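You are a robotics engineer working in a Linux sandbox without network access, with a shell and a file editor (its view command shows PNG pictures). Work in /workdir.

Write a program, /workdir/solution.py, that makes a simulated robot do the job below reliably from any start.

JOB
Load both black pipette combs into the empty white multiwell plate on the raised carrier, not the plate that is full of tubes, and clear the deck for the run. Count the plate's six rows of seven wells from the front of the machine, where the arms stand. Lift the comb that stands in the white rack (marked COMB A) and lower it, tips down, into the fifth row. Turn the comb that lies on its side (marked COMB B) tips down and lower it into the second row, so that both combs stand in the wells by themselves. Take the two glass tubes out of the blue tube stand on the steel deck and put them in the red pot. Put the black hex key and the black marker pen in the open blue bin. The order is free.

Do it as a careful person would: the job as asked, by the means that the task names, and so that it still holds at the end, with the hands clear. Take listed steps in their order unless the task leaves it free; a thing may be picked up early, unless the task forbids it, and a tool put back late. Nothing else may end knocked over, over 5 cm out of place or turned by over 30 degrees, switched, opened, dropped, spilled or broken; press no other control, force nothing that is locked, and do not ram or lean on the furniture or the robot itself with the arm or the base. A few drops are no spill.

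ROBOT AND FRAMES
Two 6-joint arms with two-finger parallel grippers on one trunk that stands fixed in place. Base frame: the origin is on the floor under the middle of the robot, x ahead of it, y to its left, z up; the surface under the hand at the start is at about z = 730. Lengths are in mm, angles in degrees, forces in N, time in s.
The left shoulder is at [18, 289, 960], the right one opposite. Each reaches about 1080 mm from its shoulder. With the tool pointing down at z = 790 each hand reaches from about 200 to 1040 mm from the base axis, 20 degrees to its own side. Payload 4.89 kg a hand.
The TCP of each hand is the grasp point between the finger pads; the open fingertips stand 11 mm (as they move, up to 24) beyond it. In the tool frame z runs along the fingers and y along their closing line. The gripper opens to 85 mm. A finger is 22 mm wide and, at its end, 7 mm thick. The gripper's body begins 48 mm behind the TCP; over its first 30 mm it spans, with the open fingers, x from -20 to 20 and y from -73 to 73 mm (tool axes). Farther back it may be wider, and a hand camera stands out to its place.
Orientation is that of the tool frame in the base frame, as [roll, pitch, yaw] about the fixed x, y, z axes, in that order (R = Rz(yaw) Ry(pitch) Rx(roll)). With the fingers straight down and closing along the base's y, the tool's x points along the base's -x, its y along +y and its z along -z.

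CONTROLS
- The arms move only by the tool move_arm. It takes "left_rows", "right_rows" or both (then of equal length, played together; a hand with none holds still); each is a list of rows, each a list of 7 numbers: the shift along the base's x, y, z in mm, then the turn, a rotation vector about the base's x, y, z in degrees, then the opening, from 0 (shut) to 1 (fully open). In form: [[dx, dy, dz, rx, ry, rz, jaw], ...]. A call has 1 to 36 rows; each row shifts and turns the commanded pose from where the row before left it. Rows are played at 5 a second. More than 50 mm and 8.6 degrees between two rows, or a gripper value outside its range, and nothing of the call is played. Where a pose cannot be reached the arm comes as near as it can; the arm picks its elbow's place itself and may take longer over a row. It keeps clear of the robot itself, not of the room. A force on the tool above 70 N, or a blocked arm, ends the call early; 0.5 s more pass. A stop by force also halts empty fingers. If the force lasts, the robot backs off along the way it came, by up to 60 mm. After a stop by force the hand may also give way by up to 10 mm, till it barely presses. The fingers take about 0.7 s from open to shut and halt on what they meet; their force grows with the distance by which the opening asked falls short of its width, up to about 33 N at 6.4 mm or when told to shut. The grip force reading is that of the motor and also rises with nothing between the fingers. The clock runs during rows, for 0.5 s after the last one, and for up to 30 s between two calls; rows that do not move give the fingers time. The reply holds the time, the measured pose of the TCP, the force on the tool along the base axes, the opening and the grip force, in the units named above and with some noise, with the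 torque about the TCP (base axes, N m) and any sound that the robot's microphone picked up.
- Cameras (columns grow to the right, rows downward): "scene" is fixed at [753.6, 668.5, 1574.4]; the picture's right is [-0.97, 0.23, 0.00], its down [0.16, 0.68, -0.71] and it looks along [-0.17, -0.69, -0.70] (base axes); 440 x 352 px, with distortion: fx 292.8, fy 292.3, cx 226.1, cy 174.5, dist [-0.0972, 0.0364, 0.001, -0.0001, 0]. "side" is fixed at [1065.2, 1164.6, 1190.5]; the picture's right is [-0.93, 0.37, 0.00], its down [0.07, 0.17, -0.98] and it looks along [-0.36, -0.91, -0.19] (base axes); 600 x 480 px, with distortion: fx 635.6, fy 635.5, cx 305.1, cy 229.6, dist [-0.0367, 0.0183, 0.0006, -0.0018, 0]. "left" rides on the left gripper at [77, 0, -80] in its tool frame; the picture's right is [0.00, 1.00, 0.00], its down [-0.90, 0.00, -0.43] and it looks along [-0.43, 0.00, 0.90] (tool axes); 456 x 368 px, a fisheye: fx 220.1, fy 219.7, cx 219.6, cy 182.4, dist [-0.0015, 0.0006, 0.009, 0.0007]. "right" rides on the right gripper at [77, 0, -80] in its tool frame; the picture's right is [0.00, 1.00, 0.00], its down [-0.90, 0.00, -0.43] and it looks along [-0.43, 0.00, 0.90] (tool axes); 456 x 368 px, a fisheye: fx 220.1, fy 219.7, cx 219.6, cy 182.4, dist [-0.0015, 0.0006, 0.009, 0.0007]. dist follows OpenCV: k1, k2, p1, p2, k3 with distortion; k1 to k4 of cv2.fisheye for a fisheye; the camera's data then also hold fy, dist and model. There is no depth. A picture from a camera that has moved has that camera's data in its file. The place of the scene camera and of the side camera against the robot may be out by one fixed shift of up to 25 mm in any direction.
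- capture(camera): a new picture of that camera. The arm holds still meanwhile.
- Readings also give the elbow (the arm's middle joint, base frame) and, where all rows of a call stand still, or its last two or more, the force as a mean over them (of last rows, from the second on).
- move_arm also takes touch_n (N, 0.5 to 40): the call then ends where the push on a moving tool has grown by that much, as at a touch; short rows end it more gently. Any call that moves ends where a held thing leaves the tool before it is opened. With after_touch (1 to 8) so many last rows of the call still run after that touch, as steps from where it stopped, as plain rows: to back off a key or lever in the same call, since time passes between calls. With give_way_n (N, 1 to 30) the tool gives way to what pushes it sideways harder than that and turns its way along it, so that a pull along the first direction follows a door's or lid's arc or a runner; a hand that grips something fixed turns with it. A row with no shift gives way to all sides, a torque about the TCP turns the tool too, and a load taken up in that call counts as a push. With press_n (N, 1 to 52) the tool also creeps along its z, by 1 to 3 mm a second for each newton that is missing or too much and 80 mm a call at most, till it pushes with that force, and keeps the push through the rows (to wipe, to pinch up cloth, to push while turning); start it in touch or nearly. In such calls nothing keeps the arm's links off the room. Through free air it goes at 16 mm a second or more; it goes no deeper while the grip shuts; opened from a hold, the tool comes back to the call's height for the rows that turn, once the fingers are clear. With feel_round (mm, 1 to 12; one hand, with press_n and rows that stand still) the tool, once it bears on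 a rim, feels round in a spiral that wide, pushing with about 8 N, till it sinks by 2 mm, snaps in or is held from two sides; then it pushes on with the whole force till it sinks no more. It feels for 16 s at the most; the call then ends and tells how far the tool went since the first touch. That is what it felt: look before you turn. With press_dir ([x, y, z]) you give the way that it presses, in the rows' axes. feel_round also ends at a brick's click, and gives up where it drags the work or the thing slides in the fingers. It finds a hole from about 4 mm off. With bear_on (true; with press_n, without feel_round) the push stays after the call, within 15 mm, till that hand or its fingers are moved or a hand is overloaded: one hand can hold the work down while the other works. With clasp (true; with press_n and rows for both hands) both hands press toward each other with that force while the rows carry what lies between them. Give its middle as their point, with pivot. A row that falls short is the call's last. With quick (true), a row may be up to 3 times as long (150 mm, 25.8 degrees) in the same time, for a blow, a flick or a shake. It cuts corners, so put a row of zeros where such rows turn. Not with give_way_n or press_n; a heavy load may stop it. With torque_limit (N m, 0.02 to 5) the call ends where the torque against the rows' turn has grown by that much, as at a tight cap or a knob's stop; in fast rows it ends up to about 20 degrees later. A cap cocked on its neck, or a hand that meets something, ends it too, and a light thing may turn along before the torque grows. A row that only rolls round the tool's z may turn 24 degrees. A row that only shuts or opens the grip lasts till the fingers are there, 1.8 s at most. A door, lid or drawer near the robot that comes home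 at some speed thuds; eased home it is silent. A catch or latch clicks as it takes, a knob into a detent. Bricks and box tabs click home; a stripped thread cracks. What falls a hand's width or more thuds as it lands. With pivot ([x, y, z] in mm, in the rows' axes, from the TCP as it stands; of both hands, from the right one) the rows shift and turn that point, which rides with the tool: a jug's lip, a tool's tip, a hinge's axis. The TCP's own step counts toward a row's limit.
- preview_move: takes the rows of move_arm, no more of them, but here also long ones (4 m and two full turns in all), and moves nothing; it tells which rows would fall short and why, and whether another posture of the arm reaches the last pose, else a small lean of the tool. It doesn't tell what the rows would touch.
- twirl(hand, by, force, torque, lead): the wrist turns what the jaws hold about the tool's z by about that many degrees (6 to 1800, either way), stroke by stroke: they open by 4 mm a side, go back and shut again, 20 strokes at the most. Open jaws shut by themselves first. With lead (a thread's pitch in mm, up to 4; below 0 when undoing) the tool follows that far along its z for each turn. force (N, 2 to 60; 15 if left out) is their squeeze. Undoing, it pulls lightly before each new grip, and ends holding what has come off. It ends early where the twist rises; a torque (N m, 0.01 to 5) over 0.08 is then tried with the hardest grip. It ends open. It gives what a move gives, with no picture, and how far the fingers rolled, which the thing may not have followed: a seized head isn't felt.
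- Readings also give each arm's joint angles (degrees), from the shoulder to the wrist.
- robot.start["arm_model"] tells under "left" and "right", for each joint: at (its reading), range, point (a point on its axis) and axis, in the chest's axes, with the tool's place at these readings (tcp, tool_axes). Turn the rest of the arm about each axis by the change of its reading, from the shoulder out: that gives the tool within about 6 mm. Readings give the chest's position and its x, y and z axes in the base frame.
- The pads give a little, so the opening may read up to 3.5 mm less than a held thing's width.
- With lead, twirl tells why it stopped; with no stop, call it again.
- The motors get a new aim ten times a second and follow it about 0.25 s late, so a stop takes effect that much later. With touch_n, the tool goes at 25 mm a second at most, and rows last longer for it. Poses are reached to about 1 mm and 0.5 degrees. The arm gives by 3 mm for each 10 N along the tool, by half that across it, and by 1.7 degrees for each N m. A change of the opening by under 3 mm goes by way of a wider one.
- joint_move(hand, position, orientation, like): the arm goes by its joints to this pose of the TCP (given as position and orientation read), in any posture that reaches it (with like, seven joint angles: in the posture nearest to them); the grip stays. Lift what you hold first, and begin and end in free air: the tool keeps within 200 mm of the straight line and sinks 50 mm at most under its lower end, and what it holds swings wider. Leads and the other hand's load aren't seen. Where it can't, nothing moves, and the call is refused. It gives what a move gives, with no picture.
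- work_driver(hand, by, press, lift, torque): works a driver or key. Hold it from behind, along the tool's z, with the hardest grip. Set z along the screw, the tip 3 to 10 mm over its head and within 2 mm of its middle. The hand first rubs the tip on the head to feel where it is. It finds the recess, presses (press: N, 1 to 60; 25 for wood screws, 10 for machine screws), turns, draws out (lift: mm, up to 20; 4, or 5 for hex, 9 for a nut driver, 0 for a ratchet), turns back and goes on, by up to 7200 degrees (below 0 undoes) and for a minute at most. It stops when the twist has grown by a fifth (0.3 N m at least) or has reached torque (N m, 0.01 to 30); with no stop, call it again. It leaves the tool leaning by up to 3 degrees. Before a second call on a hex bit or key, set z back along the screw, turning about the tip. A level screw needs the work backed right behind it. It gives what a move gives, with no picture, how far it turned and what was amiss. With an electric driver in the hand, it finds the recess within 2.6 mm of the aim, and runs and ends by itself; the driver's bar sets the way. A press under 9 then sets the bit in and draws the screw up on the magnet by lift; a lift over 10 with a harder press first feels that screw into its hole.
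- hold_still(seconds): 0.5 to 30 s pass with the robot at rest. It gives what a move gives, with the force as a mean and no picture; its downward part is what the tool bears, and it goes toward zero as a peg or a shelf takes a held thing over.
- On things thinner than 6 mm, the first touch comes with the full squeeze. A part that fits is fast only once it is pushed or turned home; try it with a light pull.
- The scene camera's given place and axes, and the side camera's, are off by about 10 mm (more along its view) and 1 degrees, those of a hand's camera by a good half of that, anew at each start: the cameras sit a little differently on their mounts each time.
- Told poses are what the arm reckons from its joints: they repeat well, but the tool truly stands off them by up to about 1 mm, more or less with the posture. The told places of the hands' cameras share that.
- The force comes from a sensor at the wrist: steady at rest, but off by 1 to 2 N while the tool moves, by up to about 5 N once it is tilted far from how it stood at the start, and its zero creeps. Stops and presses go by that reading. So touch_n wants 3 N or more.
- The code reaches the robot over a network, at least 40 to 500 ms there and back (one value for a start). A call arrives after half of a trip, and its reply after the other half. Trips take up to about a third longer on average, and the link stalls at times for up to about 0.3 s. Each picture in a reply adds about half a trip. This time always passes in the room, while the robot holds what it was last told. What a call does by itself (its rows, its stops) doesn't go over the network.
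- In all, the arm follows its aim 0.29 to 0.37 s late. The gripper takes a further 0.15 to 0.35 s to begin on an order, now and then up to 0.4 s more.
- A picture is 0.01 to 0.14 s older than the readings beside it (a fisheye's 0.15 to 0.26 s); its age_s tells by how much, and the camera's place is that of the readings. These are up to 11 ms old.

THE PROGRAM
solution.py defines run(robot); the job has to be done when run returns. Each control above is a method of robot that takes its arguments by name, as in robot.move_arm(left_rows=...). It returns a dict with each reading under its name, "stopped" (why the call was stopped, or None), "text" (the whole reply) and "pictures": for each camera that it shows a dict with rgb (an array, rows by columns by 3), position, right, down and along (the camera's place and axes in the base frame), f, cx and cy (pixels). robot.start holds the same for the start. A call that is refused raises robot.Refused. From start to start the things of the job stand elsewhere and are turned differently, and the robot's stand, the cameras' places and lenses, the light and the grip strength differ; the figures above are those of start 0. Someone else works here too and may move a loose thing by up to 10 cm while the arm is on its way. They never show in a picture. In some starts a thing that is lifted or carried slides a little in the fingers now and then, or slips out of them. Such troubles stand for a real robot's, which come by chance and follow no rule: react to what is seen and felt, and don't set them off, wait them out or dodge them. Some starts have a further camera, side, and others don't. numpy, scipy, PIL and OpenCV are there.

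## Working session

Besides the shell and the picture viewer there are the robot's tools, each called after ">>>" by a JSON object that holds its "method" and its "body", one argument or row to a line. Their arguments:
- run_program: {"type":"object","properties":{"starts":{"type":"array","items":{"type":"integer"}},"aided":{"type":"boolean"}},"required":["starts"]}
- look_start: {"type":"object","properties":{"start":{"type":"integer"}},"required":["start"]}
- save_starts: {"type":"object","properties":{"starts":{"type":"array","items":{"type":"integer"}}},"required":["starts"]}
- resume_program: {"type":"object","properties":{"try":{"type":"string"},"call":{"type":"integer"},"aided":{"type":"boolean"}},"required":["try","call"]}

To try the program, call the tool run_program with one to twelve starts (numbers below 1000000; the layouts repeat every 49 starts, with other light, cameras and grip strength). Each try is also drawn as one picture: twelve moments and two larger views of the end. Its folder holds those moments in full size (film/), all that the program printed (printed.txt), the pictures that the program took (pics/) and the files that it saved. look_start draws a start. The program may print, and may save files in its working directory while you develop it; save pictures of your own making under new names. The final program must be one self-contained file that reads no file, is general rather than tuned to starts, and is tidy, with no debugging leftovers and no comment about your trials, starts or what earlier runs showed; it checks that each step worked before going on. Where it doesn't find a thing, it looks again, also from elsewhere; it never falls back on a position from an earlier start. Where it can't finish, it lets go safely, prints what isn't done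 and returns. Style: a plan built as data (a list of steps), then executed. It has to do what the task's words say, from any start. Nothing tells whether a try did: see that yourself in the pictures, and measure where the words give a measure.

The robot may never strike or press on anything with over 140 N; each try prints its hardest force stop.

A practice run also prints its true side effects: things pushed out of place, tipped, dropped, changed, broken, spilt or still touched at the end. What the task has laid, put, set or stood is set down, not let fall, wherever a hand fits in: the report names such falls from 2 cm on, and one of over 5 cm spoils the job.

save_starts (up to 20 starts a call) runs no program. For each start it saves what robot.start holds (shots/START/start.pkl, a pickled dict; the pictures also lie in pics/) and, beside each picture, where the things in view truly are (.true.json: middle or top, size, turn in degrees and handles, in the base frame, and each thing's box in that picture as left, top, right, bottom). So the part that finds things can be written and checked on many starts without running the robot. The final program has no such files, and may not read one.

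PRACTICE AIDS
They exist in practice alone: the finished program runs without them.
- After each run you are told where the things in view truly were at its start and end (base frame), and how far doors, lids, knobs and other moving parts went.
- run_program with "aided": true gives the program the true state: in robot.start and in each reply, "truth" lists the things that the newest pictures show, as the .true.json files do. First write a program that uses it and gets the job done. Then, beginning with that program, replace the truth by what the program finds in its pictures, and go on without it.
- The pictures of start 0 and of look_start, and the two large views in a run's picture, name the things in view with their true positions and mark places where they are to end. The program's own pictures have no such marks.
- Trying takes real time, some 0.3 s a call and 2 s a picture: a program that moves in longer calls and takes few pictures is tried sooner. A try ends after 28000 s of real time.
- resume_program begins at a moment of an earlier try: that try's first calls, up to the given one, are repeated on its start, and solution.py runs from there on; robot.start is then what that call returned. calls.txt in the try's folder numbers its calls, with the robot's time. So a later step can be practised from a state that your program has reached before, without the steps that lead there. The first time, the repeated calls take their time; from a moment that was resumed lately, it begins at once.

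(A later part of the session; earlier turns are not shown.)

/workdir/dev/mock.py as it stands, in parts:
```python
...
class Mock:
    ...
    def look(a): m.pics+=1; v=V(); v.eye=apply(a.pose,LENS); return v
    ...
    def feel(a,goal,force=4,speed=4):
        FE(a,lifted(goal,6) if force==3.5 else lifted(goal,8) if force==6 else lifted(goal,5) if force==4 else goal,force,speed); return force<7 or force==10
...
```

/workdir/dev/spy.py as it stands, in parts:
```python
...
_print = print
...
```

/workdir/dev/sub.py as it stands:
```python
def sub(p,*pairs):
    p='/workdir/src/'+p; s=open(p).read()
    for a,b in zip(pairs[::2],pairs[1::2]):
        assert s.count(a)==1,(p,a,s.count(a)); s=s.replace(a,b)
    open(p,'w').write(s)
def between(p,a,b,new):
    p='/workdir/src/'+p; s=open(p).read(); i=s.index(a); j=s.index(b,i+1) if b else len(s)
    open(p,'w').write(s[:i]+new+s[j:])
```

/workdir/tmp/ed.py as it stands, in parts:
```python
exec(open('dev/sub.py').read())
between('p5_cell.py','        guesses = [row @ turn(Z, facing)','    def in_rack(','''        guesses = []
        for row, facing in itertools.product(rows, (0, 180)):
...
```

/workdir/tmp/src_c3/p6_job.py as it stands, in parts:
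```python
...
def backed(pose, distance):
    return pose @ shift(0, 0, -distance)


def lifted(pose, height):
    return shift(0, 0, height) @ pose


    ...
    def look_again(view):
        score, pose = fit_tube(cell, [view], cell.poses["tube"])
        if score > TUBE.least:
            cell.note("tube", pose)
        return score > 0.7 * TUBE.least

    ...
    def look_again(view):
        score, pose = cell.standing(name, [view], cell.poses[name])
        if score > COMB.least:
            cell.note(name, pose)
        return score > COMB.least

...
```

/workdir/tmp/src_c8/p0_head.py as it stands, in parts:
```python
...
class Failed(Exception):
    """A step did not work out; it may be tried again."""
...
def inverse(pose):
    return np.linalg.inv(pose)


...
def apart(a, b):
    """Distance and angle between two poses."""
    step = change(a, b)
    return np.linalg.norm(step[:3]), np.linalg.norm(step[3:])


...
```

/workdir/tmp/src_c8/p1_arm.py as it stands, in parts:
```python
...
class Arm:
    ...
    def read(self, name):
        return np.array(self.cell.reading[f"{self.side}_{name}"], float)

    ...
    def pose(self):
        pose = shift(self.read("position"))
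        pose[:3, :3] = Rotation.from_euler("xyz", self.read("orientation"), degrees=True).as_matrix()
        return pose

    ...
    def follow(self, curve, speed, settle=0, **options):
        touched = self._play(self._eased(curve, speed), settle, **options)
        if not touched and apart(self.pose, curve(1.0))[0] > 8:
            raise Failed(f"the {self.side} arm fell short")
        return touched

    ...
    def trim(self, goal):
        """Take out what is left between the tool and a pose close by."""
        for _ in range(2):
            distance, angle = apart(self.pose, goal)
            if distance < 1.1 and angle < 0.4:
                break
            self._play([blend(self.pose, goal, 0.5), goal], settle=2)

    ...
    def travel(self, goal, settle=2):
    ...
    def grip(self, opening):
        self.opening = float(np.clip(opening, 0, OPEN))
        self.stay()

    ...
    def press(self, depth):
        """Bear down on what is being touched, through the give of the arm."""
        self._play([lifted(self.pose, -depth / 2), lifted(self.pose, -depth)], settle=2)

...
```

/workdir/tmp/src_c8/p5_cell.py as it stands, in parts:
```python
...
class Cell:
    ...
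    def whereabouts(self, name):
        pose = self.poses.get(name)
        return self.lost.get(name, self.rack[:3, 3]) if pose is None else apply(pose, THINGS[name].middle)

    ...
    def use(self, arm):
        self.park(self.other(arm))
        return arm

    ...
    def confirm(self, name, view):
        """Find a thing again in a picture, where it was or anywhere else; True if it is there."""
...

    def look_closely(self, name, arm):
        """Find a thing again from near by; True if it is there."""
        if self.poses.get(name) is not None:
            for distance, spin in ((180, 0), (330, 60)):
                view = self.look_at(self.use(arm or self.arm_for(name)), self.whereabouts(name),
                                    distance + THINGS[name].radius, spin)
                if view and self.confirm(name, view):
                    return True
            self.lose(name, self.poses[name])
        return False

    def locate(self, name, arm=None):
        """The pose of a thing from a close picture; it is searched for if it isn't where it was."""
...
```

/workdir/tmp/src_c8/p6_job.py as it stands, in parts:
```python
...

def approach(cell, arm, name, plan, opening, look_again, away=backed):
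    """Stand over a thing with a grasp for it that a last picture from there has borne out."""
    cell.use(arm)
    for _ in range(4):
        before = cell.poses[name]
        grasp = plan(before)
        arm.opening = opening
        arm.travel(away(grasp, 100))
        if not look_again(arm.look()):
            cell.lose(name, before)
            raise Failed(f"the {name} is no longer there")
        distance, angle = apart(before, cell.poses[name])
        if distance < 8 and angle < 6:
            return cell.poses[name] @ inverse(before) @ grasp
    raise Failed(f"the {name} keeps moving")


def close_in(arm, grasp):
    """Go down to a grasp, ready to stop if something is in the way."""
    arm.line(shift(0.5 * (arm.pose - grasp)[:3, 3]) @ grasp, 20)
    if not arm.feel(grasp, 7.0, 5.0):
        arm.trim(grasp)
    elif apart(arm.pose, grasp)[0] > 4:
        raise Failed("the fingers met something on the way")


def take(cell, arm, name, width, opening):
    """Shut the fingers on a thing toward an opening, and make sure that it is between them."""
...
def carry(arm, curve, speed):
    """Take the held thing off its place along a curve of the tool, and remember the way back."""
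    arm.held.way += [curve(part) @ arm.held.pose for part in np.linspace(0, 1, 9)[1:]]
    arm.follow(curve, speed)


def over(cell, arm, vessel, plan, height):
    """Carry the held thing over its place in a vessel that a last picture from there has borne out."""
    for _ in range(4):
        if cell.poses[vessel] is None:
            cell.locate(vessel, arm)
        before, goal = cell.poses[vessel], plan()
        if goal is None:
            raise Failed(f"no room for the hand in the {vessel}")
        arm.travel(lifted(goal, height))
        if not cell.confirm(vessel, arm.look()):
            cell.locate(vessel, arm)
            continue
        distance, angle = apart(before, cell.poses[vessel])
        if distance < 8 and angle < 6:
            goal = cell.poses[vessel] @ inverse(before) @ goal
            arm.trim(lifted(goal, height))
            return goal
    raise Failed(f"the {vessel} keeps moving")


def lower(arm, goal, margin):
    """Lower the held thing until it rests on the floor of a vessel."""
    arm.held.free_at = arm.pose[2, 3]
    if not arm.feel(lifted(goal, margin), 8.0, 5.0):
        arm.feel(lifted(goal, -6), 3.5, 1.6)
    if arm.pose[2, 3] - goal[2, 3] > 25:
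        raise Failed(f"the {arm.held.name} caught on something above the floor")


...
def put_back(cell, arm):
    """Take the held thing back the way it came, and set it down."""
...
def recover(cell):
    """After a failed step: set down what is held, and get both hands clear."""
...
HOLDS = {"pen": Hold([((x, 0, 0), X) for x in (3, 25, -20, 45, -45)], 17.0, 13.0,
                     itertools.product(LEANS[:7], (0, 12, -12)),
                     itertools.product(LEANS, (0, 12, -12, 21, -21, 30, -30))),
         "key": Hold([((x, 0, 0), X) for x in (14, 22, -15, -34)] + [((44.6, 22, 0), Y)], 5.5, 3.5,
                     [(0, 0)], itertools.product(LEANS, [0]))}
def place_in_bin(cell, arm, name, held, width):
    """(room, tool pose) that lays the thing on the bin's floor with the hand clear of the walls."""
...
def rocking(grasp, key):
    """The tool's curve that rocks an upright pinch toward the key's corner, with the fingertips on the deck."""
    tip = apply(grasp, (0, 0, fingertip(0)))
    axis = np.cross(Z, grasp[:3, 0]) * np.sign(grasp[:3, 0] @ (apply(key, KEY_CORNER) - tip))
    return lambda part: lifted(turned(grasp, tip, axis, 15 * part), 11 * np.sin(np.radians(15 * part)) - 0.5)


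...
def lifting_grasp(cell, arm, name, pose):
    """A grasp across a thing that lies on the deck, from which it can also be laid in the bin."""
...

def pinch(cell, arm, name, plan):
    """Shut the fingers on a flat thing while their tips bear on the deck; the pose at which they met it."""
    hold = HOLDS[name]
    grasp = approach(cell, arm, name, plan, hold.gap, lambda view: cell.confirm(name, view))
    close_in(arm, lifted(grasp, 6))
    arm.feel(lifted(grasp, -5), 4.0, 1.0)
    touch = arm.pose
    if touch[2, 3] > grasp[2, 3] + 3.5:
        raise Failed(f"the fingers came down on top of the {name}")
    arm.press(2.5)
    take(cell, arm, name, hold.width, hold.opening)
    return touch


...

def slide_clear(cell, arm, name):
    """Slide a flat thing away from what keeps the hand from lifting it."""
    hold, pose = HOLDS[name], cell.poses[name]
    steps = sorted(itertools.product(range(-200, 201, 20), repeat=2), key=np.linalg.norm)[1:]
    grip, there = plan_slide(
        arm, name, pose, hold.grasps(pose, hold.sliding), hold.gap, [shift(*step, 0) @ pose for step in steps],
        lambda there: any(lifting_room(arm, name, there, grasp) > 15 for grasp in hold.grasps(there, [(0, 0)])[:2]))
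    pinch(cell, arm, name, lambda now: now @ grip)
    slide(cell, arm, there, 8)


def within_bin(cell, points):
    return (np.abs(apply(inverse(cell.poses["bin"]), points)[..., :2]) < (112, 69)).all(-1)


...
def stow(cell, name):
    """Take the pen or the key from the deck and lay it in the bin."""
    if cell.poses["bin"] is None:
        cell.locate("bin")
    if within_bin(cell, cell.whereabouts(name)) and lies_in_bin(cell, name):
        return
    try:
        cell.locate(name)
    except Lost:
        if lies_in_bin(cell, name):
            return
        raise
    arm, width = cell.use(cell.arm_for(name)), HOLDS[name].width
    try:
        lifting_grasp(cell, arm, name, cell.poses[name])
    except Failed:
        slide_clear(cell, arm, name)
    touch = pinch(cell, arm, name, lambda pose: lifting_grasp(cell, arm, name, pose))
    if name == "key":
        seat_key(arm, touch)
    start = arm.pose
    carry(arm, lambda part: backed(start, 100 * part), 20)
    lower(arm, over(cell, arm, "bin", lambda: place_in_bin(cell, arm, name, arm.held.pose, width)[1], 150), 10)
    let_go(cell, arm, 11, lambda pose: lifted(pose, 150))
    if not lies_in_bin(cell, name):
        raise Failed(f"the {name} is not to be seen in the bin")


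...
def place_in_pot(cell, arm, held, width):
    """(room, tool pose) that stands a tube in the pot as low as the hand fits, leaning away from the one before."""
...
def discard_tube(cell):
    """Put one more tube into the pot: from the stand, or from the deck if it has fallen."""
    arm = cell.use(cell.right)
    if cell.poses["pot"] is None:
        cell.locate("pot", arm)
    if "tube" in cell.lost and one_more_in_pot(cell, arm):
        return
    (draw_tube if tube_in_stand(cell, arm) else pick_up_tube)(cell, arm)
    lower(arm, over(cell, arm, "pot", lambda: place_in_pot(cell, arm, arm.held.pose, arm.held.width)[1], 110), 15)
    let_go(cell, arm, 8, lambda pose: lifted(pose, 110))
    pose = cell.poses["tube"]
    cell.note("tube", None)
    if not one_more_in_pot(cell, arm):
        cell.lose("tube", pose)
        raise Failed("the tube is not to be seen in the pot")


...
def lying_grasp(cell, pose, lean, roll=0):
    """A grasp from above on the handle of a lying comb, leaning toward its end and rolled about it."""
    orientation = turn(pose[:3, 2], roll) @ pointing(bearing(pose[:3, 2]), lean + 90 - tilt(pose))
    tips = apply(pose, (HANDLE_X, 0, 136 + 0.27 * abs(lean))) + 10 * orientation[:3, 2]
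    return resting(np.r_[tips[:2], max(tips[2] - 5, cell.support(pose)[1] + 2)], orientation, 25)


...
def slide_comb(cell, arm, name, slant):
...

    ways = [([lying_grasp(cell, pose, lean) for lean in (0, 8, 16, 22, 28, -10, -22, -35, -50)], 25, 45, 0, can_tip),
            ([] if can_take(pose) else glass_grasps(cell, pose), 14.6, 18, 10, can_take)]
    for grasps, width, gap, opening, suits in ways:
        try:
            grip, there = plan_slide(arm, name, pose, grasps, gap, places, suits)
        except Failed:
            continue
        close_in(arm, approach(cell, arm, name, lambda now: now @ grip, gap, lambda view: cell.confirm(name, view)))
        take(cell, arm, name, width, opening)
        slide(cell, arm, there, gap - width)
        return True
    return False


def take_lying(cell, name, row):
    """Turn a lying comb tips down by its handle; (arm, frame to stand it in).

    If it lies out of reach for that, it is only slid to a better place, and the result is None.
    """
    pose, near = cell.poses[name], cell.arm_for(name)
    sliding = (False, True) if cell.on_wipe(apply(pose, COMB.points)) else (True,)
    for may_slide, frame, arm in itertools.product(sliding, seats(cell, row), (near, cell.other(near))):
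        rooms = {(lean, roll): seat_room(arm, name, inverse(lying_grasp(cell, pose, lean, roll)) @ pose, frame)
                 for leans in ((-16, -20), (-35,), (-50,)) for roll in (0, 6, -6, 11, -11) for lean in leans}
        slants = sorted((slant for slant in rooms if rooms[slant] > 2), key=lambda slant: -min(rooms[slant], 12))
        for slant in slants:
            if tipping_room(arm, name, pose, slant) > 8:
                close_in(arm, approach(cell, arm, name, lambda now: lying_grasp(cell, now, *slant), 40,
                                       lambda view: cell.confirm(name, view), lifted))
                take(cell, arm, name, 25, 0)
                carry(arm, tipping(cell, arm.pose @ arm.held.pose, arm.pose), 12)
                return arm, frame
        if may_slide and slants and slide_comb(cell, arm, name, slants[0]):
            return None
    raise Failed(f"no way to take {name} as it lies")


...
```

>>> {"method": "run_program", "body": {
  "starts": [219,222,223,217],
  "aided": true
}}

```text
start 219: the program ran to its end; ended at 452 s after 188 calls; force stops 0; side effects: none; picture: runs/034_start219/film.png
truly, at the start (base frame, mm): pipette comb middle [650.0, 340.0, 815.0], turned -90.0 degrees; left plate fifth row top [926.0, -183.0, 964.0], turned -90.0 degrees; pipette comb middle [915.0, 91.0, 751.0], turned -82.0 degrees; left plate second row top [835.0, -183.0, 964.0], turned -90.0 degrees; glass tube middle [650.0, -236.0, 788.0], turned -90.0 degrees; reject pot middle [430.0, -524.0, 773.0], turned 127.0 degrees; glass tube middle [650.0, -308.0, 788.0], turned -90.0 degrees; hex key middle [478.0, -128.0, 732.0], turned -105.0 degrees; parts bin middle [445.0, 145.0, 792.0], turned 102.0 degrees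; marker pen middle [471.0, -282.0, 739.0], turned 106.0 degrees; glass tube middle [805.0, -378.0, 955.0], turned -90.0 degrees; glass tube middle [805.0, -350.0, 955.0], turned -90.0 degrees; glass tube middle [805.0, -407.0, 955.0], turned -90.0 degrees; glass tube middle [805.0, -435.0, 955.0], turned -90.0 degrees; glass tube middle [805.0, -464.0, 955.0], turned -90.0 degrees; glass tube middle [805.0, -492.0, 955.0], turned -90.0 degrees
truly, at the end (base frame, mm): pipette comb middle [650.0, 340.0, 815.0], turned -90.0 degrees; left plate fifth row top [926.0, -183.0, 964.0], turned -90.0 degrees; pipette comb middle [915.0, 91.0, 751.0], turned -82.0 degrees; left plate second row top [835.0, -183.0, 964.0], turned -90.0 degrees; glass tube middle [650.0, -236.0, 788.0], turned -90.0 degrees; reject pot middle [430.0, -524.0, 773.0], turned 127.0 degrees; glass tube middle [650.0, -308.0, 788.0], turned -90.0 degrees; hex key middle [499.0, -136.0, 732.0], turned -112.0 degrees; parts bin middle [445.0, 145.0, 792.0], turned 102.0 degrees; marker pen middle [471.0, -282.0, 739.0], turned 106.0 degrees; blue tube stand middle [650.0, -310.0, 755.0], turned -90.0 degrees; lint-free wipe middle [675.0, 87.0, 731.0], its own corners [[602.0, 166.0, 731.0], [598.0, 18.0, 732.0], [745.0, 11.0, 731.0], [749.0, 158.0, 731.0]], 100% lying open; glass tube middle [805.0, -350.0, 955.0], turned -90.0 degrees; multiwell plate middle [881.0, -183.0, 989.0], turned -90.0 degrees; glass tube middle [805.0, -378.0, 955.0], turned -90.0 degrees; glass tube middle [836.0, -350.0, 955.0], turned -90.0 degrees
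truly, parts that move: spray bottle trigger turns from 0 (shut) to 20 (open) degrees: -0 at the start, -0 to -0 on the way, -0 at the end; middle left machine door turns from 0 (shut) to 100 (open) degrees: 0 at the start, 0 to 0 on the way, 0 at the end; lift column slides from 0 (shut) to 120 (open) mm: -0 at the start, -0 to -0 on the way, -0 at the end
open4.8: 6.3/g7 r6.3 b5.7 shut 5.7/g6 stopped in row 5 (right hand): the held 
open4.5: 6.3/g8 r5.7 b5.7 shut 5.7/g8 up 5.7/g9 sh 5.7/g8
open5.1: 6.3/g8 r6.3 b5.7 shut 5.7/g41 up 5.7/g41 sh 5.7/g41
open4.8: 6.3/g8 r6.3 b5.7 shut 5.7/g7 up 5.7/g7 sh 5.7/g7
open4.5: 6.3/g8 r6.3 b5.7 shut 5.7/g7 up 5.7/g7 sh 5.7/g7
open5.1: 6.3/g39 r0.0 b0.0 shut 0.0/g32 the right arm fell short
open4.8: 6.3/g8 r5.7 b5.7 shut 5.7/g8 up 5.7/g8 sh 5.7/g8
open4.5: 6.3/g7 r6.3 b5.7 shut 5.7/g7 up 5.7/g7 sh 5.7/g7
open5.1: 6.3/g8 r6.3 b5.7 shut 5.7/g7 up 5.7/g7 sh 5.7/g7
open4.8: 6.3/g9 r6.3 b5.7 shut 5.7/g8 up 5.7/g8 sh 5.7/g8
open4.5: 6.3/g8 r6.3 b5.7 shut 5.7/g7 up 5.7/g7 sh 5.7/g7
open5.1: 6.3/g39 stopped in row 8 (right hand): the held

start 222: the program ran to its end; ended at 478 s after 203 calls; force stops 0; side effects: none; picture: runs/034_start222/film.png
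truly, at the start (base frame, mm): pipette comb middle [600.0, 340.0, 815.0], turned -90.0 degrees; left plate fifth row top [876.0, -183.0, 964.0], turned -90.0 degrees; pipette comb middle [865.0, 91.0, 751.0], turned -82.0 degrees; left plate second row top [785.0, -183.0, 964.0], turned -90.0 degrees; glass tube middle [600.0, -236.0, 788.0], turned -90.0 degrees; reject pot middle [441.0, -483.0, 773.0], turned 170.0 degrees; glass tube middle [600.0, -308.0, 788.0], turned -90.0 degrees; hex key middle [621.0, -83.0, 732.0], turned -142.0 degrees; parts bin middle [393.0, 91.0, 792.0], turned 173.0 degrees; marker pen middle [317.0, -116.0, 739.0], turned 103.0 degrees; glass tube middle [755.0, -350.0, 955.0], turned -90.0 degrees; glass tube middle [755.0, -378.0, 955.0], turned -90.0 degrees; glass tube middle [755.0, -407.0, 955.0], turned -90.0 degrees; glass tube middle [786.0, -350.0, 955.0], turned -90.0 degrees; glass tube middle [755.0, -435.0, 955.0], turned -90.0 degrees; glass tube middle [786.0, -379.0, 955.0], turned -90.0 degrees
truly, at the end (base frame, mm): pipette comb middle [600.0, 340.0, 815.0], turned -90.0 degrees; left plate fifth row top [876.0, -183.0, 964.0], turned -90.0 degrees; pipette comb middle [865.0, 91.0, 751.0], turned -82.0 degrees; left plate second row top [785.0, -183.0, 964.0], turned -90.0 degrees; glass tube middle [600.0, -236.0, 788.0], turned -90.0 degrees; reject pot middle [441.0, -483.0, 773.0], turned 170.0 degrees; glass tube middle [600.0, -308.0, 788.0], turned -90.0 degrees; hex key middle [627.0, -96.0, 732.0], turned -154.0 degrees; parts bin middle [393.0, 91.0, 792.0], turned 173.0 degrees; marker pen middle [317.0, -116.0, 739.0], turned 103.0 degrees; lint-free wipe middle [625.0, 87.0, 731.0],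 its own corners [[552.0, 166.0, 731.0], [548.0, 18.0, 732.0], [695.0, 11.0, 731.0], [699.0, 158.0, 731.0]], 100% lying open; blue tube stand middle [600.0, -310.0, 755.0], turned -90.0 degrees; multiwell plate middle [831.0, -183.0, 989.0], turned -90.0 degrees; lift column middle [831.0, -309.0, 720.0], slid to -0.0 (shut 0.0, open 120.0); glass tube middle [755.0, -350.0, 955.0], turned -90.0 degrees; glass tube middle [786.0, -350.0, 955.0], turned -90.0 degrees
truly, parts that move: plate carrier turns from 0 (shut) to 180 (open) degrees: 0 at the start, 0 to 0 on the way, 0 at the end; lift column slides from 0 (shut) to 120 (open) mm: -0 at the start, -0 to -0 on the way, -0 at the end
open4.8: 6.5/g6 r6.5 b5.6 shut 5.6/g6 up 5.6/g7 sh 5.6/g6
open4.5: 6.5/g7 r6.5 b6.0 r5.6 b5.6 shut 5.6/g6 up 5.6/g6 sh 5.6/g7
open5.1: 6.5/g8 r6.5 b6.5 r5.6 b5.6 shut 5.6/g6 up 5.6/g7 sh 5.6/g7
open4.8: 6.5/g7 r6.5 b5.6 shut 5.6/g6 up 5.6/g7 sh 5.6/g7
open4.5: 6.5/g7 r6.5 b5.6 shut 5.6/g6 up 5.6/g7 sh 5.6/g7
open5.1: 6.5/g7 r6.5 b5.6 shut 5.6/g37 up 5.6/g36 sh 5.6/g37
open4.8: 6.5/g7 r6.5 b5.6 shut 5.6/g7 up 5.6/g7 sh 5.6/g6
open4.5: 6.5/g8 r6.5 b5.6 shut 5.6/g7 up 5.6/g6 sh 5.6/g7
open5.1: 6.5/g4 r6.0 b5.6 shut 5.6/g37 up 5.6/g37 sh 5.6/g37
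open4.8: 6.5/g7 r6.5 b6.0 r5.6 b5.6 shut 5.6/g6 up 5.6/g6 sh 5.6/g6
open4.5: 6.5/g7 r5.6 b5.6 shut 5.6/g7 up 5.6/g7 sh 5.6/g7
open5.1: 6.5/g4 r6.0 b5.6 shut 5.6/g37 up 5.6/g37 sh 5.6/g37

start 223: the program ran to its end; ended at 406 s after 181 calls; force stops 0; side effects: none; picture: runs/034_start223/film.png
truly, at the start (base frame, mm): pipette comb middle [650.0, 290.0, 815.0], turned -90.0 degrees; left plate fifth row top [926.0, -233.0, 964.0], turned -90.0 degrees; pipette comb middle [915.0, 41.0, 751.0], turned -82.0 degrees; left plate second row top [836.0, -233.0, 964.0], turned -90.0 degrees; glass tube middle [650.0, -286.0, 788.0], turned -90.0 degrees; reject pot middle [517.0, -476.0, 773.0], turned -3.0 degrees; glass tube middle [650.0, -358.0, 788.0], turned -90.0 degrees; hex key middle [468.0, -277.0, 732.0], turned -55.0 degrees; parts bin middle [451.0, 126.0, 792.0], turned 51.0 degrees; marker pen middle [404.0, -166.0, 739.0], turned 143.0 degrees
truly, at the end (base frame, mm): pipette comb middle [650.0, 290.0, 815.0], turned -90.0 degrees; left plate fifth row top [926.0, -233.0, 964.0], turned -90.0 degrees; pipette comb middle [915.0, 41.0, 751.0], turned -82.0 degrees; left plate second row top [836.0, -233.0, 964.0], turned -90.0 degrees; glass tube middle [650.0, -286.0, 788.0], turned -90.0 degrees; reject pot middle [517.0, -476.0, 773.0], turned -3.0 degrees; glass tube middle [650.0, -358.0, 788.0], turned -90.0 degrees; hex key middle [539.0, -338.0, 732.0], turned -55.0 degrees; parts bin middle [451.0, 126.0, 792.0], turned 51.0 degrees; marker pen middle [404.0, -166.0, 739.0], turned 143.0 degrees; blue tube stand middle [650.0, -360.0, 755.0], turned -90.0 degrees; glass tube middle [805.0, -400.0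, 955.0], turned -90.0 degrees; glass tube middle [805.0, -428.0, 955.0], turned -90.0 degrees; glass tube middle [805.0, -457.0, 955.0], turned -90.0 degrees; glass tube middle [805.0, -485.0, 955.0], turned -90.0 degrees; glass tube middle [836.0, -400.0, 955.0], turned -90.0 degrees
truly, parts that move: spray bottle trigger turns from 0 (shut) to 20 (open) degrees: -0 at the start, -0 to -0 on the way, -0 at the end; middle left machine door turns from 0 (shut) to 100 (open) degrees: 0 at the start, 0 to 0 on the way, 0 at the end; lift column slides from 0 (shut) to 120 (open) mm: -0 at the start, -0 to -0 on the way, -0 at the end
open4.8: 4.0/g0 r4.0 b4.0 r4.0 b4.0 r4.0 b4.0 shut 0.0/g36
open4.5:  the key is no longer there
open5.1: 5.9/g8 r5.9 b5.6 r5.3 b5.3 shut 5.3/g41 up 5.3/g42 sh 5.3/g41
open4.8: 5.9/g8 r5.3 b5.3 shut 5.3/g7 up 5.3/g6 sh 5.3/g7
open4.5: 5.9/g8 r5.9 b5.9 r5.3 b5.3 shut 5.3/g6 up 5.3/g6 sh 5.3/g7
open5.1: 5.9/g7 r5.3 b5.3 shut 5.3/g6 up 5.3/g6 sh 5.3/g6
open4.8: 5.9/g8 r5.9 b5.3 shut 5.3/g7 up 5.3/g7 sh 5.3/g7
open4.5: 5.9/g8 r5.9 b5.3 shut 5.3/g7 up 5.3/g8 sh 5.3/g7
open5.1: 5.9/g42 r0.0 b0.0 shut 0.0/g33 the right arm fell short
open4.8: 5.9/g8 r5.6 b5.3 shut 5.3/g7 up 5.3/g8 sh 5.3/g8
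open4.5: 5.9/g8 r5.9 b5.3 shut 5.3/g7 up 5.3/g7 sh 5.3/g8
open5.1: 5.9/g7 r5.6 b5.3 shut 5.3/g7 up 5.3/g7 sh 5.3/g6

start 217: the program ran to its end; ended at 491 s after 189 calls; force stops 0; side effects: none; picture: runs/034_start217/film.png
truly, at the start (base frame, mm): pipette comb middle [600.0, 340.0, 815.0], turned -90.0 degrees; left plate fifth row top [876.0, -183.0, 964.0], turned -90.0 degrees; pipette comb middle [865.0, 91.0, 751.0], turned -82.0 degrees; left plate second row top [786.0, -183.0, 964.0], turned -90.0 degrees; glass tube middle [600.0, -236.0, 788.0], turned -90.0 degrees; reject pot middle [385.0, -173.0, 773.0], turned 145.0 degrees; glass tube middle [600.0, -308.0, 788.0], turned -90.0 degrees; hex key middle [478.0, -301.0, 732.0], turned -30.0 degrees; parts bin middle [410.0, 200.0, 792.0], turned 0.0 degrees; marker pen middle [347.0, 0.0, 739.0], turned 140.0 degrees; glass tube middle [755.0, -350.0, 955.0], turned -90.0 degrees; glass tube middle [755.0, -378.0, 955.0], turned -90.0 degrees; glass tube middle [786.0, -350.0, 955.0], turned -90.0 degrees; glass tube middle [755.0, -407.0, 955.0], turned -90.0 degrees; multiwell plate middle [831.0, -183.0, 989.0], turned -90.0 degrees; glass tube middle [786.0, -378.0, 955.0], turned -90.0 degrees
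truly, at the end (base frame, mm): pipette comb middle [600.0, 340.0, 815.0], turned -90.0 degrees; left plate fifth row top [876.0, -183.0, 964.0], turned -90.0 degrees; pipette comb middle [865.0, 91.0, 751.0], turned -82.0 degrees; left plate second row top [786.0, -183.0, 964.0], turned -90.0 degrees; glass tube middle [600.0, -236.0, 788.0], turned -90.0 degrees; reject pot middle [385.0, -173.0, 773.0], turned 145.0 degrees; glass tube middle [600.0, -308.0, 788.0], turned -90.0 degrees; hex key middle [390.0, -300.0, 732.0], turned -39.0 degrees; parts bin middle [410.0, 200.0, 792.0], turned 0.0 degrees; marker pen middle [347.0, 0.0, 739.0], turned 140.0 degrees; blue tube stand middle [600.0, -310.0, 755.0], turned -90.0 degrees; glass tube middle [755.0, -350.0, 955.0], turned -90.0 degrees; glass tube middle [755.0, -378.0, 955.0], turned -90.0 degrees; spray bottle trigger middle [586.0, 803.0, 955.0], turned to -0.0 degrees (shut 0.0, open 20.0); glass tube middle [755.0, -407.0, 955.0], turned -90.0 degrees; glass tube middle [755.0, -435.0, 955.0], turned -90.0 degrees
truly, parts that move: spray bottle trigger turns from 0 (shut) to 20 (open) degrees: -0 at the start, -0 to -0 on the way, -0 at the end; lift column slides from 0 (shut) to 120 (open) mm: -0 at the start, -0 to -0 on the way, -0 at the end; middle left machine door turns from 0 (shut) to 100 (open) degrees: 0 at the start, 0 to 0 on the way, 0 at the end
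open4.8: 5.4/g1 r4.8 b4.8 shut 0.0/g35
open4.5: 6.5/g8 r5.4 b5.4 shut 5.4/g7 up 5.4/g7 sh 5.4/g7
open5.1: 6.5/g8 r6.5 b5.4 shut 5.4/g7 up 5.4/g7 sh 5.4/g7
open4.8: 6.5/g8 r6.5 b6.1 r5.4 b5.4 shut 5.4/g8 up 5.4/g8 sh 5.4/g8
open4.5: 6.5/g8 r6.5 b6.5 r6.1 b5.4 shut 5.4/g8 up 5.4/g8 sh 5.4/g7
open5.1: 6.5/g4 r6.5 b5.4 shut 5.4/g41 up 5.4/g41 sh 5.4/g41
open4.8: 6.5/g8 r5.4 b5.4 shut 5.4/g7 up 5.4/g7 sh 5.4/g7
open4.5: 6.5/g9 r6.5 b6.1 r5.4 b5.4 shut 5.4/g7 up 5.4/g8 sh 5.4/g8
open5.1: 6.5/g4 r6.1 b5.4 shut 5.4/g41 up 5.4/g40 sh 5.4/g40
open4.8: 6.5/g8 r6.5 b5.4 shut 5.4/g7 up 5.4/g7 sh 5.4/g7
open4.5: 6.5/g9 r5.4 b5.4 shut 5.4/g7 up 5.4/g7 sh 5.4/g7
open5.1: 6.5/g3 r6.1 b5.4 shut 5.4/g41 up 5.4/g41 sh 5.4/g41
```

```bash
cd /workdir && python3 - <<'E'
exec(open('dev/sub.py').read())
between('p6_job.py','def approach(','def close_in(','''def arrive(cell, arm, name, plan, away, look_again):
    """Stand off from a tool pose planned for a thing, until the last pictures show it where it was planned for."""
    for _ in range(4):
        before = cell.poses[name]
        goal = plan(before)
        arm.travel(away(goal))
        seen = look_again(arm.look())
        if not seen and not cell.look_closely(name, arm, look_again):
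            raise Failed(f"the {name} is no longer there")
        distance, angle = apart(before, cell.poses[name])
        if distance < 8 and angle < 6:
            goal = cell.poses[name] @ inverse(before) @ goal
            if not seen:
                arm.travel(away(goal))
            return goal
    raise Failed(f"the {name} keeps moving")


def approach(cell, arm, name, plan, opening, look_again=None, away=backed):
    """Stand over a thing with the fingers open; the grasp for it."""
    cell.use(arm).opening = opening
    return arrive(cell, arm, name, plan, lambda grasp: away(grasp, 100),
                  look_again or (lambda view: cell.confirm(name, view)))


''')
between('p6_job.py','def over(','def lower(','''def over(cell, arm, vessel, place, height):
    """Carry the held thing over its place in a vessel; the tool pose that sets it down there."""
    def plan(_):
        goal = place()[1]
        if goal is None:
            raise Failed(f"no room for the hand in the {vessel}")
        return goal

    goal = arrive(cell, arm, vessel, plan, lambda pose: lifted(pose, height), lambda view: cell.confirm(vessel, view))
    arm.trim(lifted(goal, height))
    return goal


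''')
between('p6_job.py','def pinch(','def slide_clear(','''def straddle(cell, arm, name, plan):
    """Set the fingertips on the deck on both sides of a flat thing; the pose at which they met the deck."""
    grasp = approach(cell, arm, name, plan, HOLDS[name].gap)
    close_in(arm, lifted(grasp, 6))
    arm.feel(lifted(grasp, -5), 4.0, 1.0)
    touch = arm.pose
    if touch[2, 3] > grasp[2, 3] + 3.5:
        raise Failed(f"the fingers came down on top of the {name}")
    arm.press(2.5)
    return touch


def seat_key(arm, touch, key):
    """The pads first meet two edges of the key; rocking a light pinch rolls it onto its flats, which hold well."""
    arm.grip(4.6)
    across_edges, curve = arm.gap, rocking(touch, key)
    for _ in range(3):
        arm.follow(curve, 10, settle=2)
        arm.follow(lambda part: curve(1 - part), 10, settle=2)
        if arm.gap < across_edges - 0.55:
            break


''')
sub('p6_job.py',
'''    pinch(cell, arm, name, lambda now: now @ grip)
''','''    straddle(cell, arm, name, lambda now: now @ grip)
    take(cell, arm, name, hold.width, hold.opening)
''',
'''    touch = pinch(cell, arm, name, lambda pose: lifting_grasp(cell, arm, name, pose))
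    if name == "key":
        seat_key(arm, touch)
''','''    touch = straddle(cell, arm, name, lambda pose: lifting_grasp(cell, arm, name, pose))
    if name == "key":
        seat_key(arm, touch, cell.poses[name])
    take(cell, arm, name, width, HOLDS[name].opening)
''',
'place_in_bin(cell, arm, name, arm.held.pose, width)[1], 150)','place_in_bin(cell, arm, name, arm.held.pose, width), 150)',
'place_in_pot(cell, arm, arm.held.pose, arm.held.width)[1], 110)','place_in_pot(cell, arm, arm.held.pose, arm.held.width), 110)',
'5.5, 3.5,','5.5, 0.0,',
'lambda now: now @ grip, gap, lambda view: cell.confirm(name, view)))','lambda now: now @ grip, gap))',
'''lambda now: lying_grasp(cell, now, *slant), 40,
                                       lambda view: cell.confirm(name, view), lifted))''','''lambda now: lying_grasp(cell, now, *slant), 40, away=lifted))''')
sub('p5_cell.py',
'''    def look_closely(self, name, arm):
        """Find a thing again from near by; True if it is there."""''','''    def look_closely(self, name, arm, finder=None):
        """Find a thing again from near by; True if it is there."""''',
'if view and self.confirm(name, view):\n                    return True','if view and (finder(view) if finder else self.confirm(name, view)):\n                    return True')
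E
grep -n "pinch\b\|pinch(" src/*.py dev/mock.py | head; grep -n "def \|class " dev/mock.py
```

```text
src/p6_job.py:218:    """The tool's curve that rocks an upright pinch toward the key's corner, with the fingertips on the deck."""
src/p6_job.py:253:    """The pads first meet two edges of the key; rocking a light pinch rolls it onto its flats, which hold well."""
src/p6_job.py:583:    pinch = shift(apply(held, handle) * (X + Z)) @ turn(Y, bearing(held[[2, 0], 2]))
src/p6_job.py:584:    about = arm.pose @ pinch
src/p6_job.py:587:    trials = moved(about @ turn(Z, bearing(held[:3, 0] @ pinch[:3, :3])) @ shift(-handle), moves, about)
4:class Mock:
5:    class Refused(Exception): pass
6:    def __init__(s,st):
8:    def move_arm(s,left_rows=None,right_rows=None,**k):
21:def one(n,edit=None):
35:    class V: covers=[]
36:    def look(a): m.pics+=1; v=V(); v.eye=apply(a.pose,LENS); return v
39:    def cal(g,vs): notes.append(f'cal{len(vs)}'); return W['plate' if g is WELLS else 'rack'],np.zeros(6)
49:    def omp(c,a):
53:    def tk(c,a,name,w,sq):
58:    def lg(c,a,sp,away):
64:    def feel(a,goal,force=4,speed=4):
74:def _once(c,t,a,g):
```

```bash
cd /workdir && python3 - <<'E'
exec(open('dev/sub.py').read())
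sub('p6_job.py','    cell.use(arm).opening = opening\n','    cell.use(arm)\n    arm.opening = opening\n')
E
cat > tmp/kb.py <<'E'

def body(cell):
    arm = cell.use(cell.right); name = 'key'; width = 5.5
    st = lambda: f"{arm.gap:.1f}/g{float(arm.read('grasp_force')):.0f}"
    for i in range(8):
        out = ''
        try:
            if within_bin(cell, cell.whereabouts(name)): _print('in bin'); break
            cell.locate('key', arm)
            try: lifting_grasp(cell, arm, 'key', cell.poses['key'])
            except Failed: slide_clear(cell, arm, 'key')
            touch = straddle(cell, arm, name, lambda pose: lifting_grasp(cell, arm, name, pose))
            seat_key(arm, touch, cell.poses[name])
            take(cell, arm, name, width, 0); out += st()
            start = arm.pose
            carry(arm, lambda part: backed(start, 100 * part), 20); out += ' up'
            goal = over(cell, arm, "bin", lambda: place_in_bin(cell, arm, name, arm.held.pose, width), 150); out += ' over ' + st()
            lower(arm, goal, 10); out += f' down {arm.pose[2,3]-goal[2,3]:.1f} ' + st()
            put_back(cell, arm); out += ' back'
        except Failed as e:
            out += f' {str(e)[:40]} z{arm.pose[2,3]:.0f}'; recover(cell)
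        _print(out)
E
python3 dev/key.py tmp/kb.py 032_start219 032_start222 032_start218 032_start217 032_start224 032_start221
```

```text
(no output)
```

>>> {"method": "run_program", "body": {
  "starts": [219,221,218,217],
  "aided": true
}}

```text
start 219: the program ran to its end; ended at 589 s after 206 calls; force stops 0; side effects: none; picture: runs/035_start219/film.png
truly, at the start (base frame, mm): pipette comb middle [650.0, 340.0, 815.0], turned -90.0 degrees; left plate fifth row top [926.0, -183.0, 964.0], turned -90.0 degrees; pipette comb middle [915.0, 91.0, 751.0], turned -82.0 degrees; left plate second row top [835.0, -183.0, 964.0], turned -90.0 degrees; glass tube middle [650.0, -236.0, 788.0], turned -90.0 degrees; reject pot middle [430.0, -524.0, 773.0], turned 127.0 degrees; glass tube middle [650.0, -308.0, 788.0], turned -90.0 degrees; hex key middle [478.0, -128.0, 732.0], turned -105.0 degrees; parts bin middle [445.0, 145.0, 792.0], turned 102.0 degrees; marker pen middle [471.0, -282.0, 739.0], turned 106.0 degrees; glass tube middle [805.0, -378.0, 955.0], turned -90.0 degrees; glass tube middle [805.0, -350.0, 955.0], turned -90.0 degrees; glass tube middle [805.0, -407.0, 955.0], turned -90.0 degrees; glass tube middle [805.0, -435.0, 955.0], turned -90.0 degrees; glass tube middle [805.0, -464.0, 955.0], turned -90.0 degrees; glass tube middle [805.0, -492.0, 955.0], turned -90.0 degrees
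truly, at the end (base frame, mm): pipette comb middle [650.0, 340.0, 815.0], turned -90.0 degrees; left plate fifth row top [926.0, -183.0, 964.0], turned -90.0 degrees; pipette comb middle [915.0, 91.0, 751.0], turned -82.0 degrees; left plate second row top [835.0, -183.0, 964.0], turned -90.0 degrees; glass tube middle [650.0, -236.0, 788.0], turned -90.0 degrees; reject pot middle [430.0, -524.0, 773.0], turned 127.0 degrees; glass tube middle [650.0, -308.0, 788.0], turned -90.0 degrees; hex key middle [431.0, -69.0, 732.0], turned -116.0 degrees; parts bin middle [445.0, 145.0, 792.0], turned 102.0 degrees; marker pen middle [471.0, -282.0, 739.0], turned 106.0 degrees; lint-free wipe middle [675.0, 87.0, 731.0], its own corners [[602.0, 166.0, 731.0], [598.0, 18.0, 732.0], [745.0, 11.0, 731.0], [749.0, 158.0, 731.0]], 100% lying open; spray bottle trigger middle [636.0, 802.0, 955.0], turned to -0.0 degrees (shut 0.0, open 20.0)
truly, parts that move: spray bottle trigger turns from 0 (shut) to 20 (open) degrees: -0 at the start, -0 to -0 on the way, -0 at the end; middle left machine door turns from 0 (shut) to 100 (open) degrees: 0 at the start, 0 to 0 on the way, 0 at the end; far left machine door turns from 0 (shut) to 100 (open) degrees: 0 at the start, 0 to 0 on the way, 0 at the end; lift column slides from 0 (shut) to 120 (open) mm: -0 at the start, -0 to -0 on the way, -0 at the end
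5.7/g6 up over 5.7/g6 down -0.8 5.7/g6 back
5.7/g6 up over 5.7/g7 down -0.5 5.7/g7 the key slipped out of the fingers z767
5.7/g7 up over 5.7/g7 down -1.1 5.7/g7 the key slipped out of the fingers z817
5.7/g7 up the key slipped out of the fingers z868
5.7/g7 up the key slipped out of the fingers z921
5.7/g7 the key slipped out of the fingers z849
5.7/g39 up over 5.7/g39 down -1.0 5.7/g39 back
5.7/g7 up the key slipped out of the fingers z918

start 221: the program ran to its end; ended at 670 s after 275 calls; force stops 0; side effects: none; picture: runs/035_start221/film.png
truly, at the start (base frame, mm): pipette comb middle [600.0, 290.0, 815.0], turned -90.0 degrees; left plate fifth row top [876.0, -233.0, 964.0], turned -90.0 degrees; pipette comb middle [865.0, 41.0, 751.0], turned -82.0 degrees; left plate second row top [786.0, -233.0, 964.0], turned -90.0 degrees; glass tube middle [600.0, -286.0, 788.0], turned -90.0 degrees; reject pot middle [461.0, -272.0, 773.0], turned 152.0 degrees; glass tube middle [600.0, -358.0, 788.0], turned -90.0 degrees; hex key middle [649.0, -116.0, 732.0], turned -59.0 degrees; parts bin middle [425.0, 119.0, 792.0], turned -16.0 degrees; marker pen middle [336.0, -132.0, 739.0], turned -69.0 degrees; glass tube middle [755.0, -400.0, 955.0], turned -90.0 degrees; glass tube middle [755.0, -428.0, 955.0], turned -90.0 degrees; glass tube middle [755.0, -457.0, 955.0], turned -90.0 degrees; glass tube middle [755.0, -485.0, 955.0], turned -90.0 degrees; glass tube middle [786.0, -400.0, 955.0], turned -90.0 degrees; glass tube middle [755.0, -513.0, 955.0], turned -90.0 degrees
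truly, at the end (base frame, mm): pipette comb middle [600.0, 290.0, 815.0], turned -90.0 degrees; left plate fifth row top [876.0, -233.0, 964.0], turned -90.0 degrees; pipette comb middle [865.0, 41.0, 751.0], turned -82.0 degrees; left plate second row top [786.0, -233.0, 964.0], turned -90.0 degrees; glass tube middle [600.0, -286.0, 788.0], turned -90.0 degrees; reject pot middle [461.0, -272.0, 773.0], turned 152.0 degrees; glass tube middle [600.0, -358.0, 788.0], turned -90.0 degrees; hex key middle [577.0, -112.0, 732.0], turned -66.0 degrees; parts bin middle [425.0, 119.0, 792.0], turned -16.0 degrees; marker pen middle [336.0, -132.0, 739.0], turned -69.0 degrees; lint-free wipe middle [625.0, 37.0, 731.0], its own corners [[552.0, 116.0, 731.0], [548.0, -31.0, 732.0], [695.0, -39.0, 731.0], [699.0, 108.0, 731.0]], 100% lying open; blue tube stand middle [600.0, -360.0, 755.0], turned -90.0 degrees; multiwell plate middle [831.0, -233.0, 989.0], turned -90.0 degrees; glass tube middle [755.0, -400.0, 955.0], turned -90.0 degrees; glass tube middle [786.0, -400.0, 955.0], turned -90.0 degrees; plate carrier middle [831.0, -359.0, 968.0], turned to 0.0 degrees (shut 0.0, open 180.0)
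truly, parts that move: spray bottle trigger turns from 0 (shut) to 20 (open) degrees: -0 at the start, -0 to -0 on the way, -0 at the end; plate carrier turns from 0 (shut) to 180 (open) degrees: 0 at the start, 0 to 0 on the way, 0 at the end; lift column slides from 0 (shut) to 120 (open) mm: -0 at the start, -0 to -0 on the way, -0 at the end; digital scale tare button slides from 0 (shut) to 2 (open) mm: -0 at the start, -0 to -0 on the way, -0 at the end; far left machine door turns from 0 (shut) to 100 (open) degrees: 0 at the start, 0 to 0 on the way, 0 at the end
5.7/g8 up over 5.7/g8 down -0.9 5.7/g7 back
5.7/g36 up over 5.7/g36 down -0.2 5.7/g36 back
5.7/g7 up over 5.7/g8 down 0.4 5.7/g8 back
5.7/g29 up over 5.7/g29 down 0.7 5.7/g29 back
5.7/g36 up over 5.7/g36 down 1.3 5.7/g36 back
5.7/g37 up over 5.7/g37 down 1.6 5.7/g36 back
5.7/g8 up over 5.7/g7 down 1.3 5.7/g8 back
5.7/g36 up over 5.7/g36 down 1.8 5.7/g36 back

start 218: the program ran to its end; ended at 250 s after 99 calls; force stops 0; side effects: none; picture: runs/035_start218/film.png
truly, at the start (base frame, mm): pipette comb middle [650.0, 390.0, 815.0], turned -90.0 degrees; left plate fifth row top [926.0, -133.0, 964.0], turned -90.0 degrees; pipette comb middle [915.0, 141.0, 751.0], turned -82.0 degrees; left plate second row top [835.0, -133.0, 964.0], turned -90.0 degrees; glass tube middle [650.0, -186.0, 788.0], turned -90.0 degrees; reject pot middle [447.0, -490.0, 773.0], turned -139.0 degrees; glass tube middle [650.0, -258.0, 788.0], turned -90.0 degrees; hex key middle [560.0, 49.0, 732.0], turned 93.0 degrees; parts bin middle [417.0, 233.0, 792.0], turned 5.0 degrees; marker pen middle [409.0, -164.0, 739.0], turned -66.0 degrees; glass tube middle [805.0, -300.0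, 955.0], turned -90.0 degrees; glass tube middle [805.0, -328.0, 955.0], turned -90.0 degrees; glass tube middle [805.0, -357.0, 955.0], turned -90.0 degrees; glass tube middle [805.0, -385.0, 955.0], turned -90.0 degrees; glass tube middle [836.0, -300.0, 955.0], turned -90.0 degrees; glass tube middle [836.0, -329.0, 955.0], turned -90.0 degrees
truly, at the end (base frame, mm): pipette comb middle [650.0, 390.0, 815.0], turned -90.0 degrees; left plate fifth row top [926.0, -133.0, 964.0], turned -90.0 degrees; pipette comb middle [915.0, 141.0, 751.0], turned -82.0 degrees; left plate second row top [835.0, -133.0, 964.0], turned -90.0 degrees; glass tube middle [650.0, -186.0, 788.0], turned -90.0 degrees; reject pot middle [447.0, -490.0, 773.0], turned -139.0 degrees; glass tube middle [650.0, -258.0, 788.0], turned -90.0 degrees; hex key middle [496.0, 71.0, 732.0], turned -177.0 degrees; parts bin middle [417.0, 233.0, 792.0], turned 5.0 degrees; marker pen middle [409.0, -164.0, 739.0], turned -66.0 degrees; lint-free wipe middle [675.0, 137.0, 731.0], its own corners [[602.0, 216.0, 731.0], [598.0, 68.0, 732.0], [745.0, 61.0, 731.0], [749.0, 208.0, 731.0]], 100% lying open; blue tube stand middle [650.0, -260.0, 755.0], turned -90.0 degrees; multiwell plate middle [881.0, -133.0, 989.0], turned -90.0 degrees; lift column middle [881.0, -259.0, 720.0], slid to -0.0 (shut 0.0, open 120.0)
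truly, parts that move: lift column slides from 0 (shut) to 120 (open) mm: -0 at the start, -0 to -0 on the way, -0 at the end; plate carrier turns from 0 (shut) to 180 (open) degrees: 0 at the start, 0 to 0 on the way, 0 at the end; digital scale tare button slides from 0 (shut) to 2 (open) mm: -0 at the start, -0 to -0 on the way, -0 at the end
5.7/g9 up over 5.7/g10 down -1.0 5.7/g9 back
6.5/g5 up over 6.5/g5 down -0.8 6.5/g5 back
Traceback (most recent call last):
  File "solution.py", line 2147, in run
    try: _run(SPY)
         ~~~~^^^^^
  File "solution.py", line 2039, in run
    body(cell)
    ~~~~^^^^^^
  File "solution.py", line 2058, in body
    put_back(cell, arm); out += ' back'
    ~~~~~~~~^^^^^^^^^^^
  File "solution.py", line 1484, in put_back
    let_go(cell, arm, 14, lambda pose: backed(pose, 100))
    ~~~~~~^^^^^^^^^^^^^^^^^^^^^^^^^^^^^^^^^^^^^^^^^^^^^^^
  File "solution.py", line 1430, in let_go
    cell.note(held.name, arm.pose @ held.pose)
              ^^^^^^^^^
AttributeError: 'NoneType' object has no attribute 'name'

start 217: the program ran to its end; ended at 696 s after 245 calls; force stops 0; side effects: none; picture: runs/035_start217/film.png
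truly, at the start (base frame, mm): pipette comb middle [600.0, 340.0, 815.0], turned -90.0 degrees; left plate fifth row top [876.0, -183.0, 964.0], turned -90.0 degrees; pipette comb middle [865.0, 91.0, 751.0], turned -82.0 degrees; left plate second row top [786.0, -183.0, 964.0], turned -90.0 degrees; glass tube middle [600.0, -236.0, 788.0], turned -90.0 degrees; reject pot middle [385.0, -173.0, 773.0], turned 145.0 degrees; glass tube middle [600.0, -308.0, 788.0], turned -90.0 degrees; hex key middle [478.0, -301.0, 732.0], turned -30.0 degrees; parts bin middle [410.0, 200.0, 792.0], turned 0.0 degrees; marker pen middle [347.0, 0.0, 739.0], turned 140.0 degrees; glass tube middle [755.0, -350.0, 955.0], turned -90.0 degrees; glass tube middle [755.0, -378.0, 955.0], turned -90.0 degrees; glass tube middle [786.0, -350.0, 955.0], turned -90.0 degrees; glass tube middle [755.0, -407.0, 955.0], turned -90.0 degrees; multiwell plate middle [831.0, -183.0, 989.0], turned -90.0 degrees; glass tube middle [786.0, -378.0, 955.0], turned -90.0 degrees
truly, at the end (base frame, mm): pipette comb middle [600.0, 340.0, 815.0], turned -90.0 degrees; left plate fifth row top [876.0, -183.0, 964.0], turned -90.0 degrees; pipette comb middle [865.0, 91.0, 751.0], turned -82.0 degrees; left plate second row top [786.0, -183.0, 964.0], turned -90.0 degrees; glass tube middle [600.0, -236.0, 788.0], turned -90.0 degrees; reject pot middle [385.0, -173.0, 773.0], turned 145.0 degrees; glass tube middle [600.0, -308.0, 788.0], turned -90.0 degrees; hex key middle [486.0, -295.0, 732.0], turned -38.0 degrees; parts bin middle [410.0, 200.0, 792.0], turned 0.0 degrees; marker pen middle [347.0, 0.0, 739.0], turned 140.0 degrees; blue tube stand middle [600.0, -310.0, 755.0],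 turned -90.0 degrees; glass tube middle [755.0, -350.0, 955.0], turned -90.0 degrees; glass tube middle [755.0, -378.0, 955.0], turned -90.0 degrees; glass tube middle [755.0, -407.0, 955.0], turned -90.0 degrees; glass tube middle [755.0, -435.0, 955.0], turned -90.0 degrees; glass tube middle [786.0, -350.0, 955.0], turned -90.0 degrees
truly, parts that move: spray bottle trigger turns from 0 (shut) to 20 (open) degrees: -0 at the start, -0 to -0 on the way, -0 at the end; lift column slides from 0 (shut) to 120 (open) mm: -0 at the start, -0 to -0 on the way, -0 at the end; far left machine door turns from 0 (shut) to 100 (open) degrees: 0 at the start, 0 to 0 on the way, 0 at the end
5.4/g39 up over 5.4/g39 down -1.0 5.4/g39 back
5.4/g7 up over 5.4/g7 down -0.5 5.4/g7 back
5.4/g39 up over 5.4/g40 down 0.3 5.4/g39 back
5.4/g8 up over 5.4/g7 down -0.1 5.4/g7 back
5.4/g6 up over 5.4/g7 down -0.4 5.4/g6 back
5.4/g7 up over 5.4/g7 down -0.4 5.4/g8 back
5.4/g41 up over 5.4/g41 down -0.0 5.4/g41 back
5.4/g40 up over 5.4/g40 down -0.5 5.4/g39 back
```

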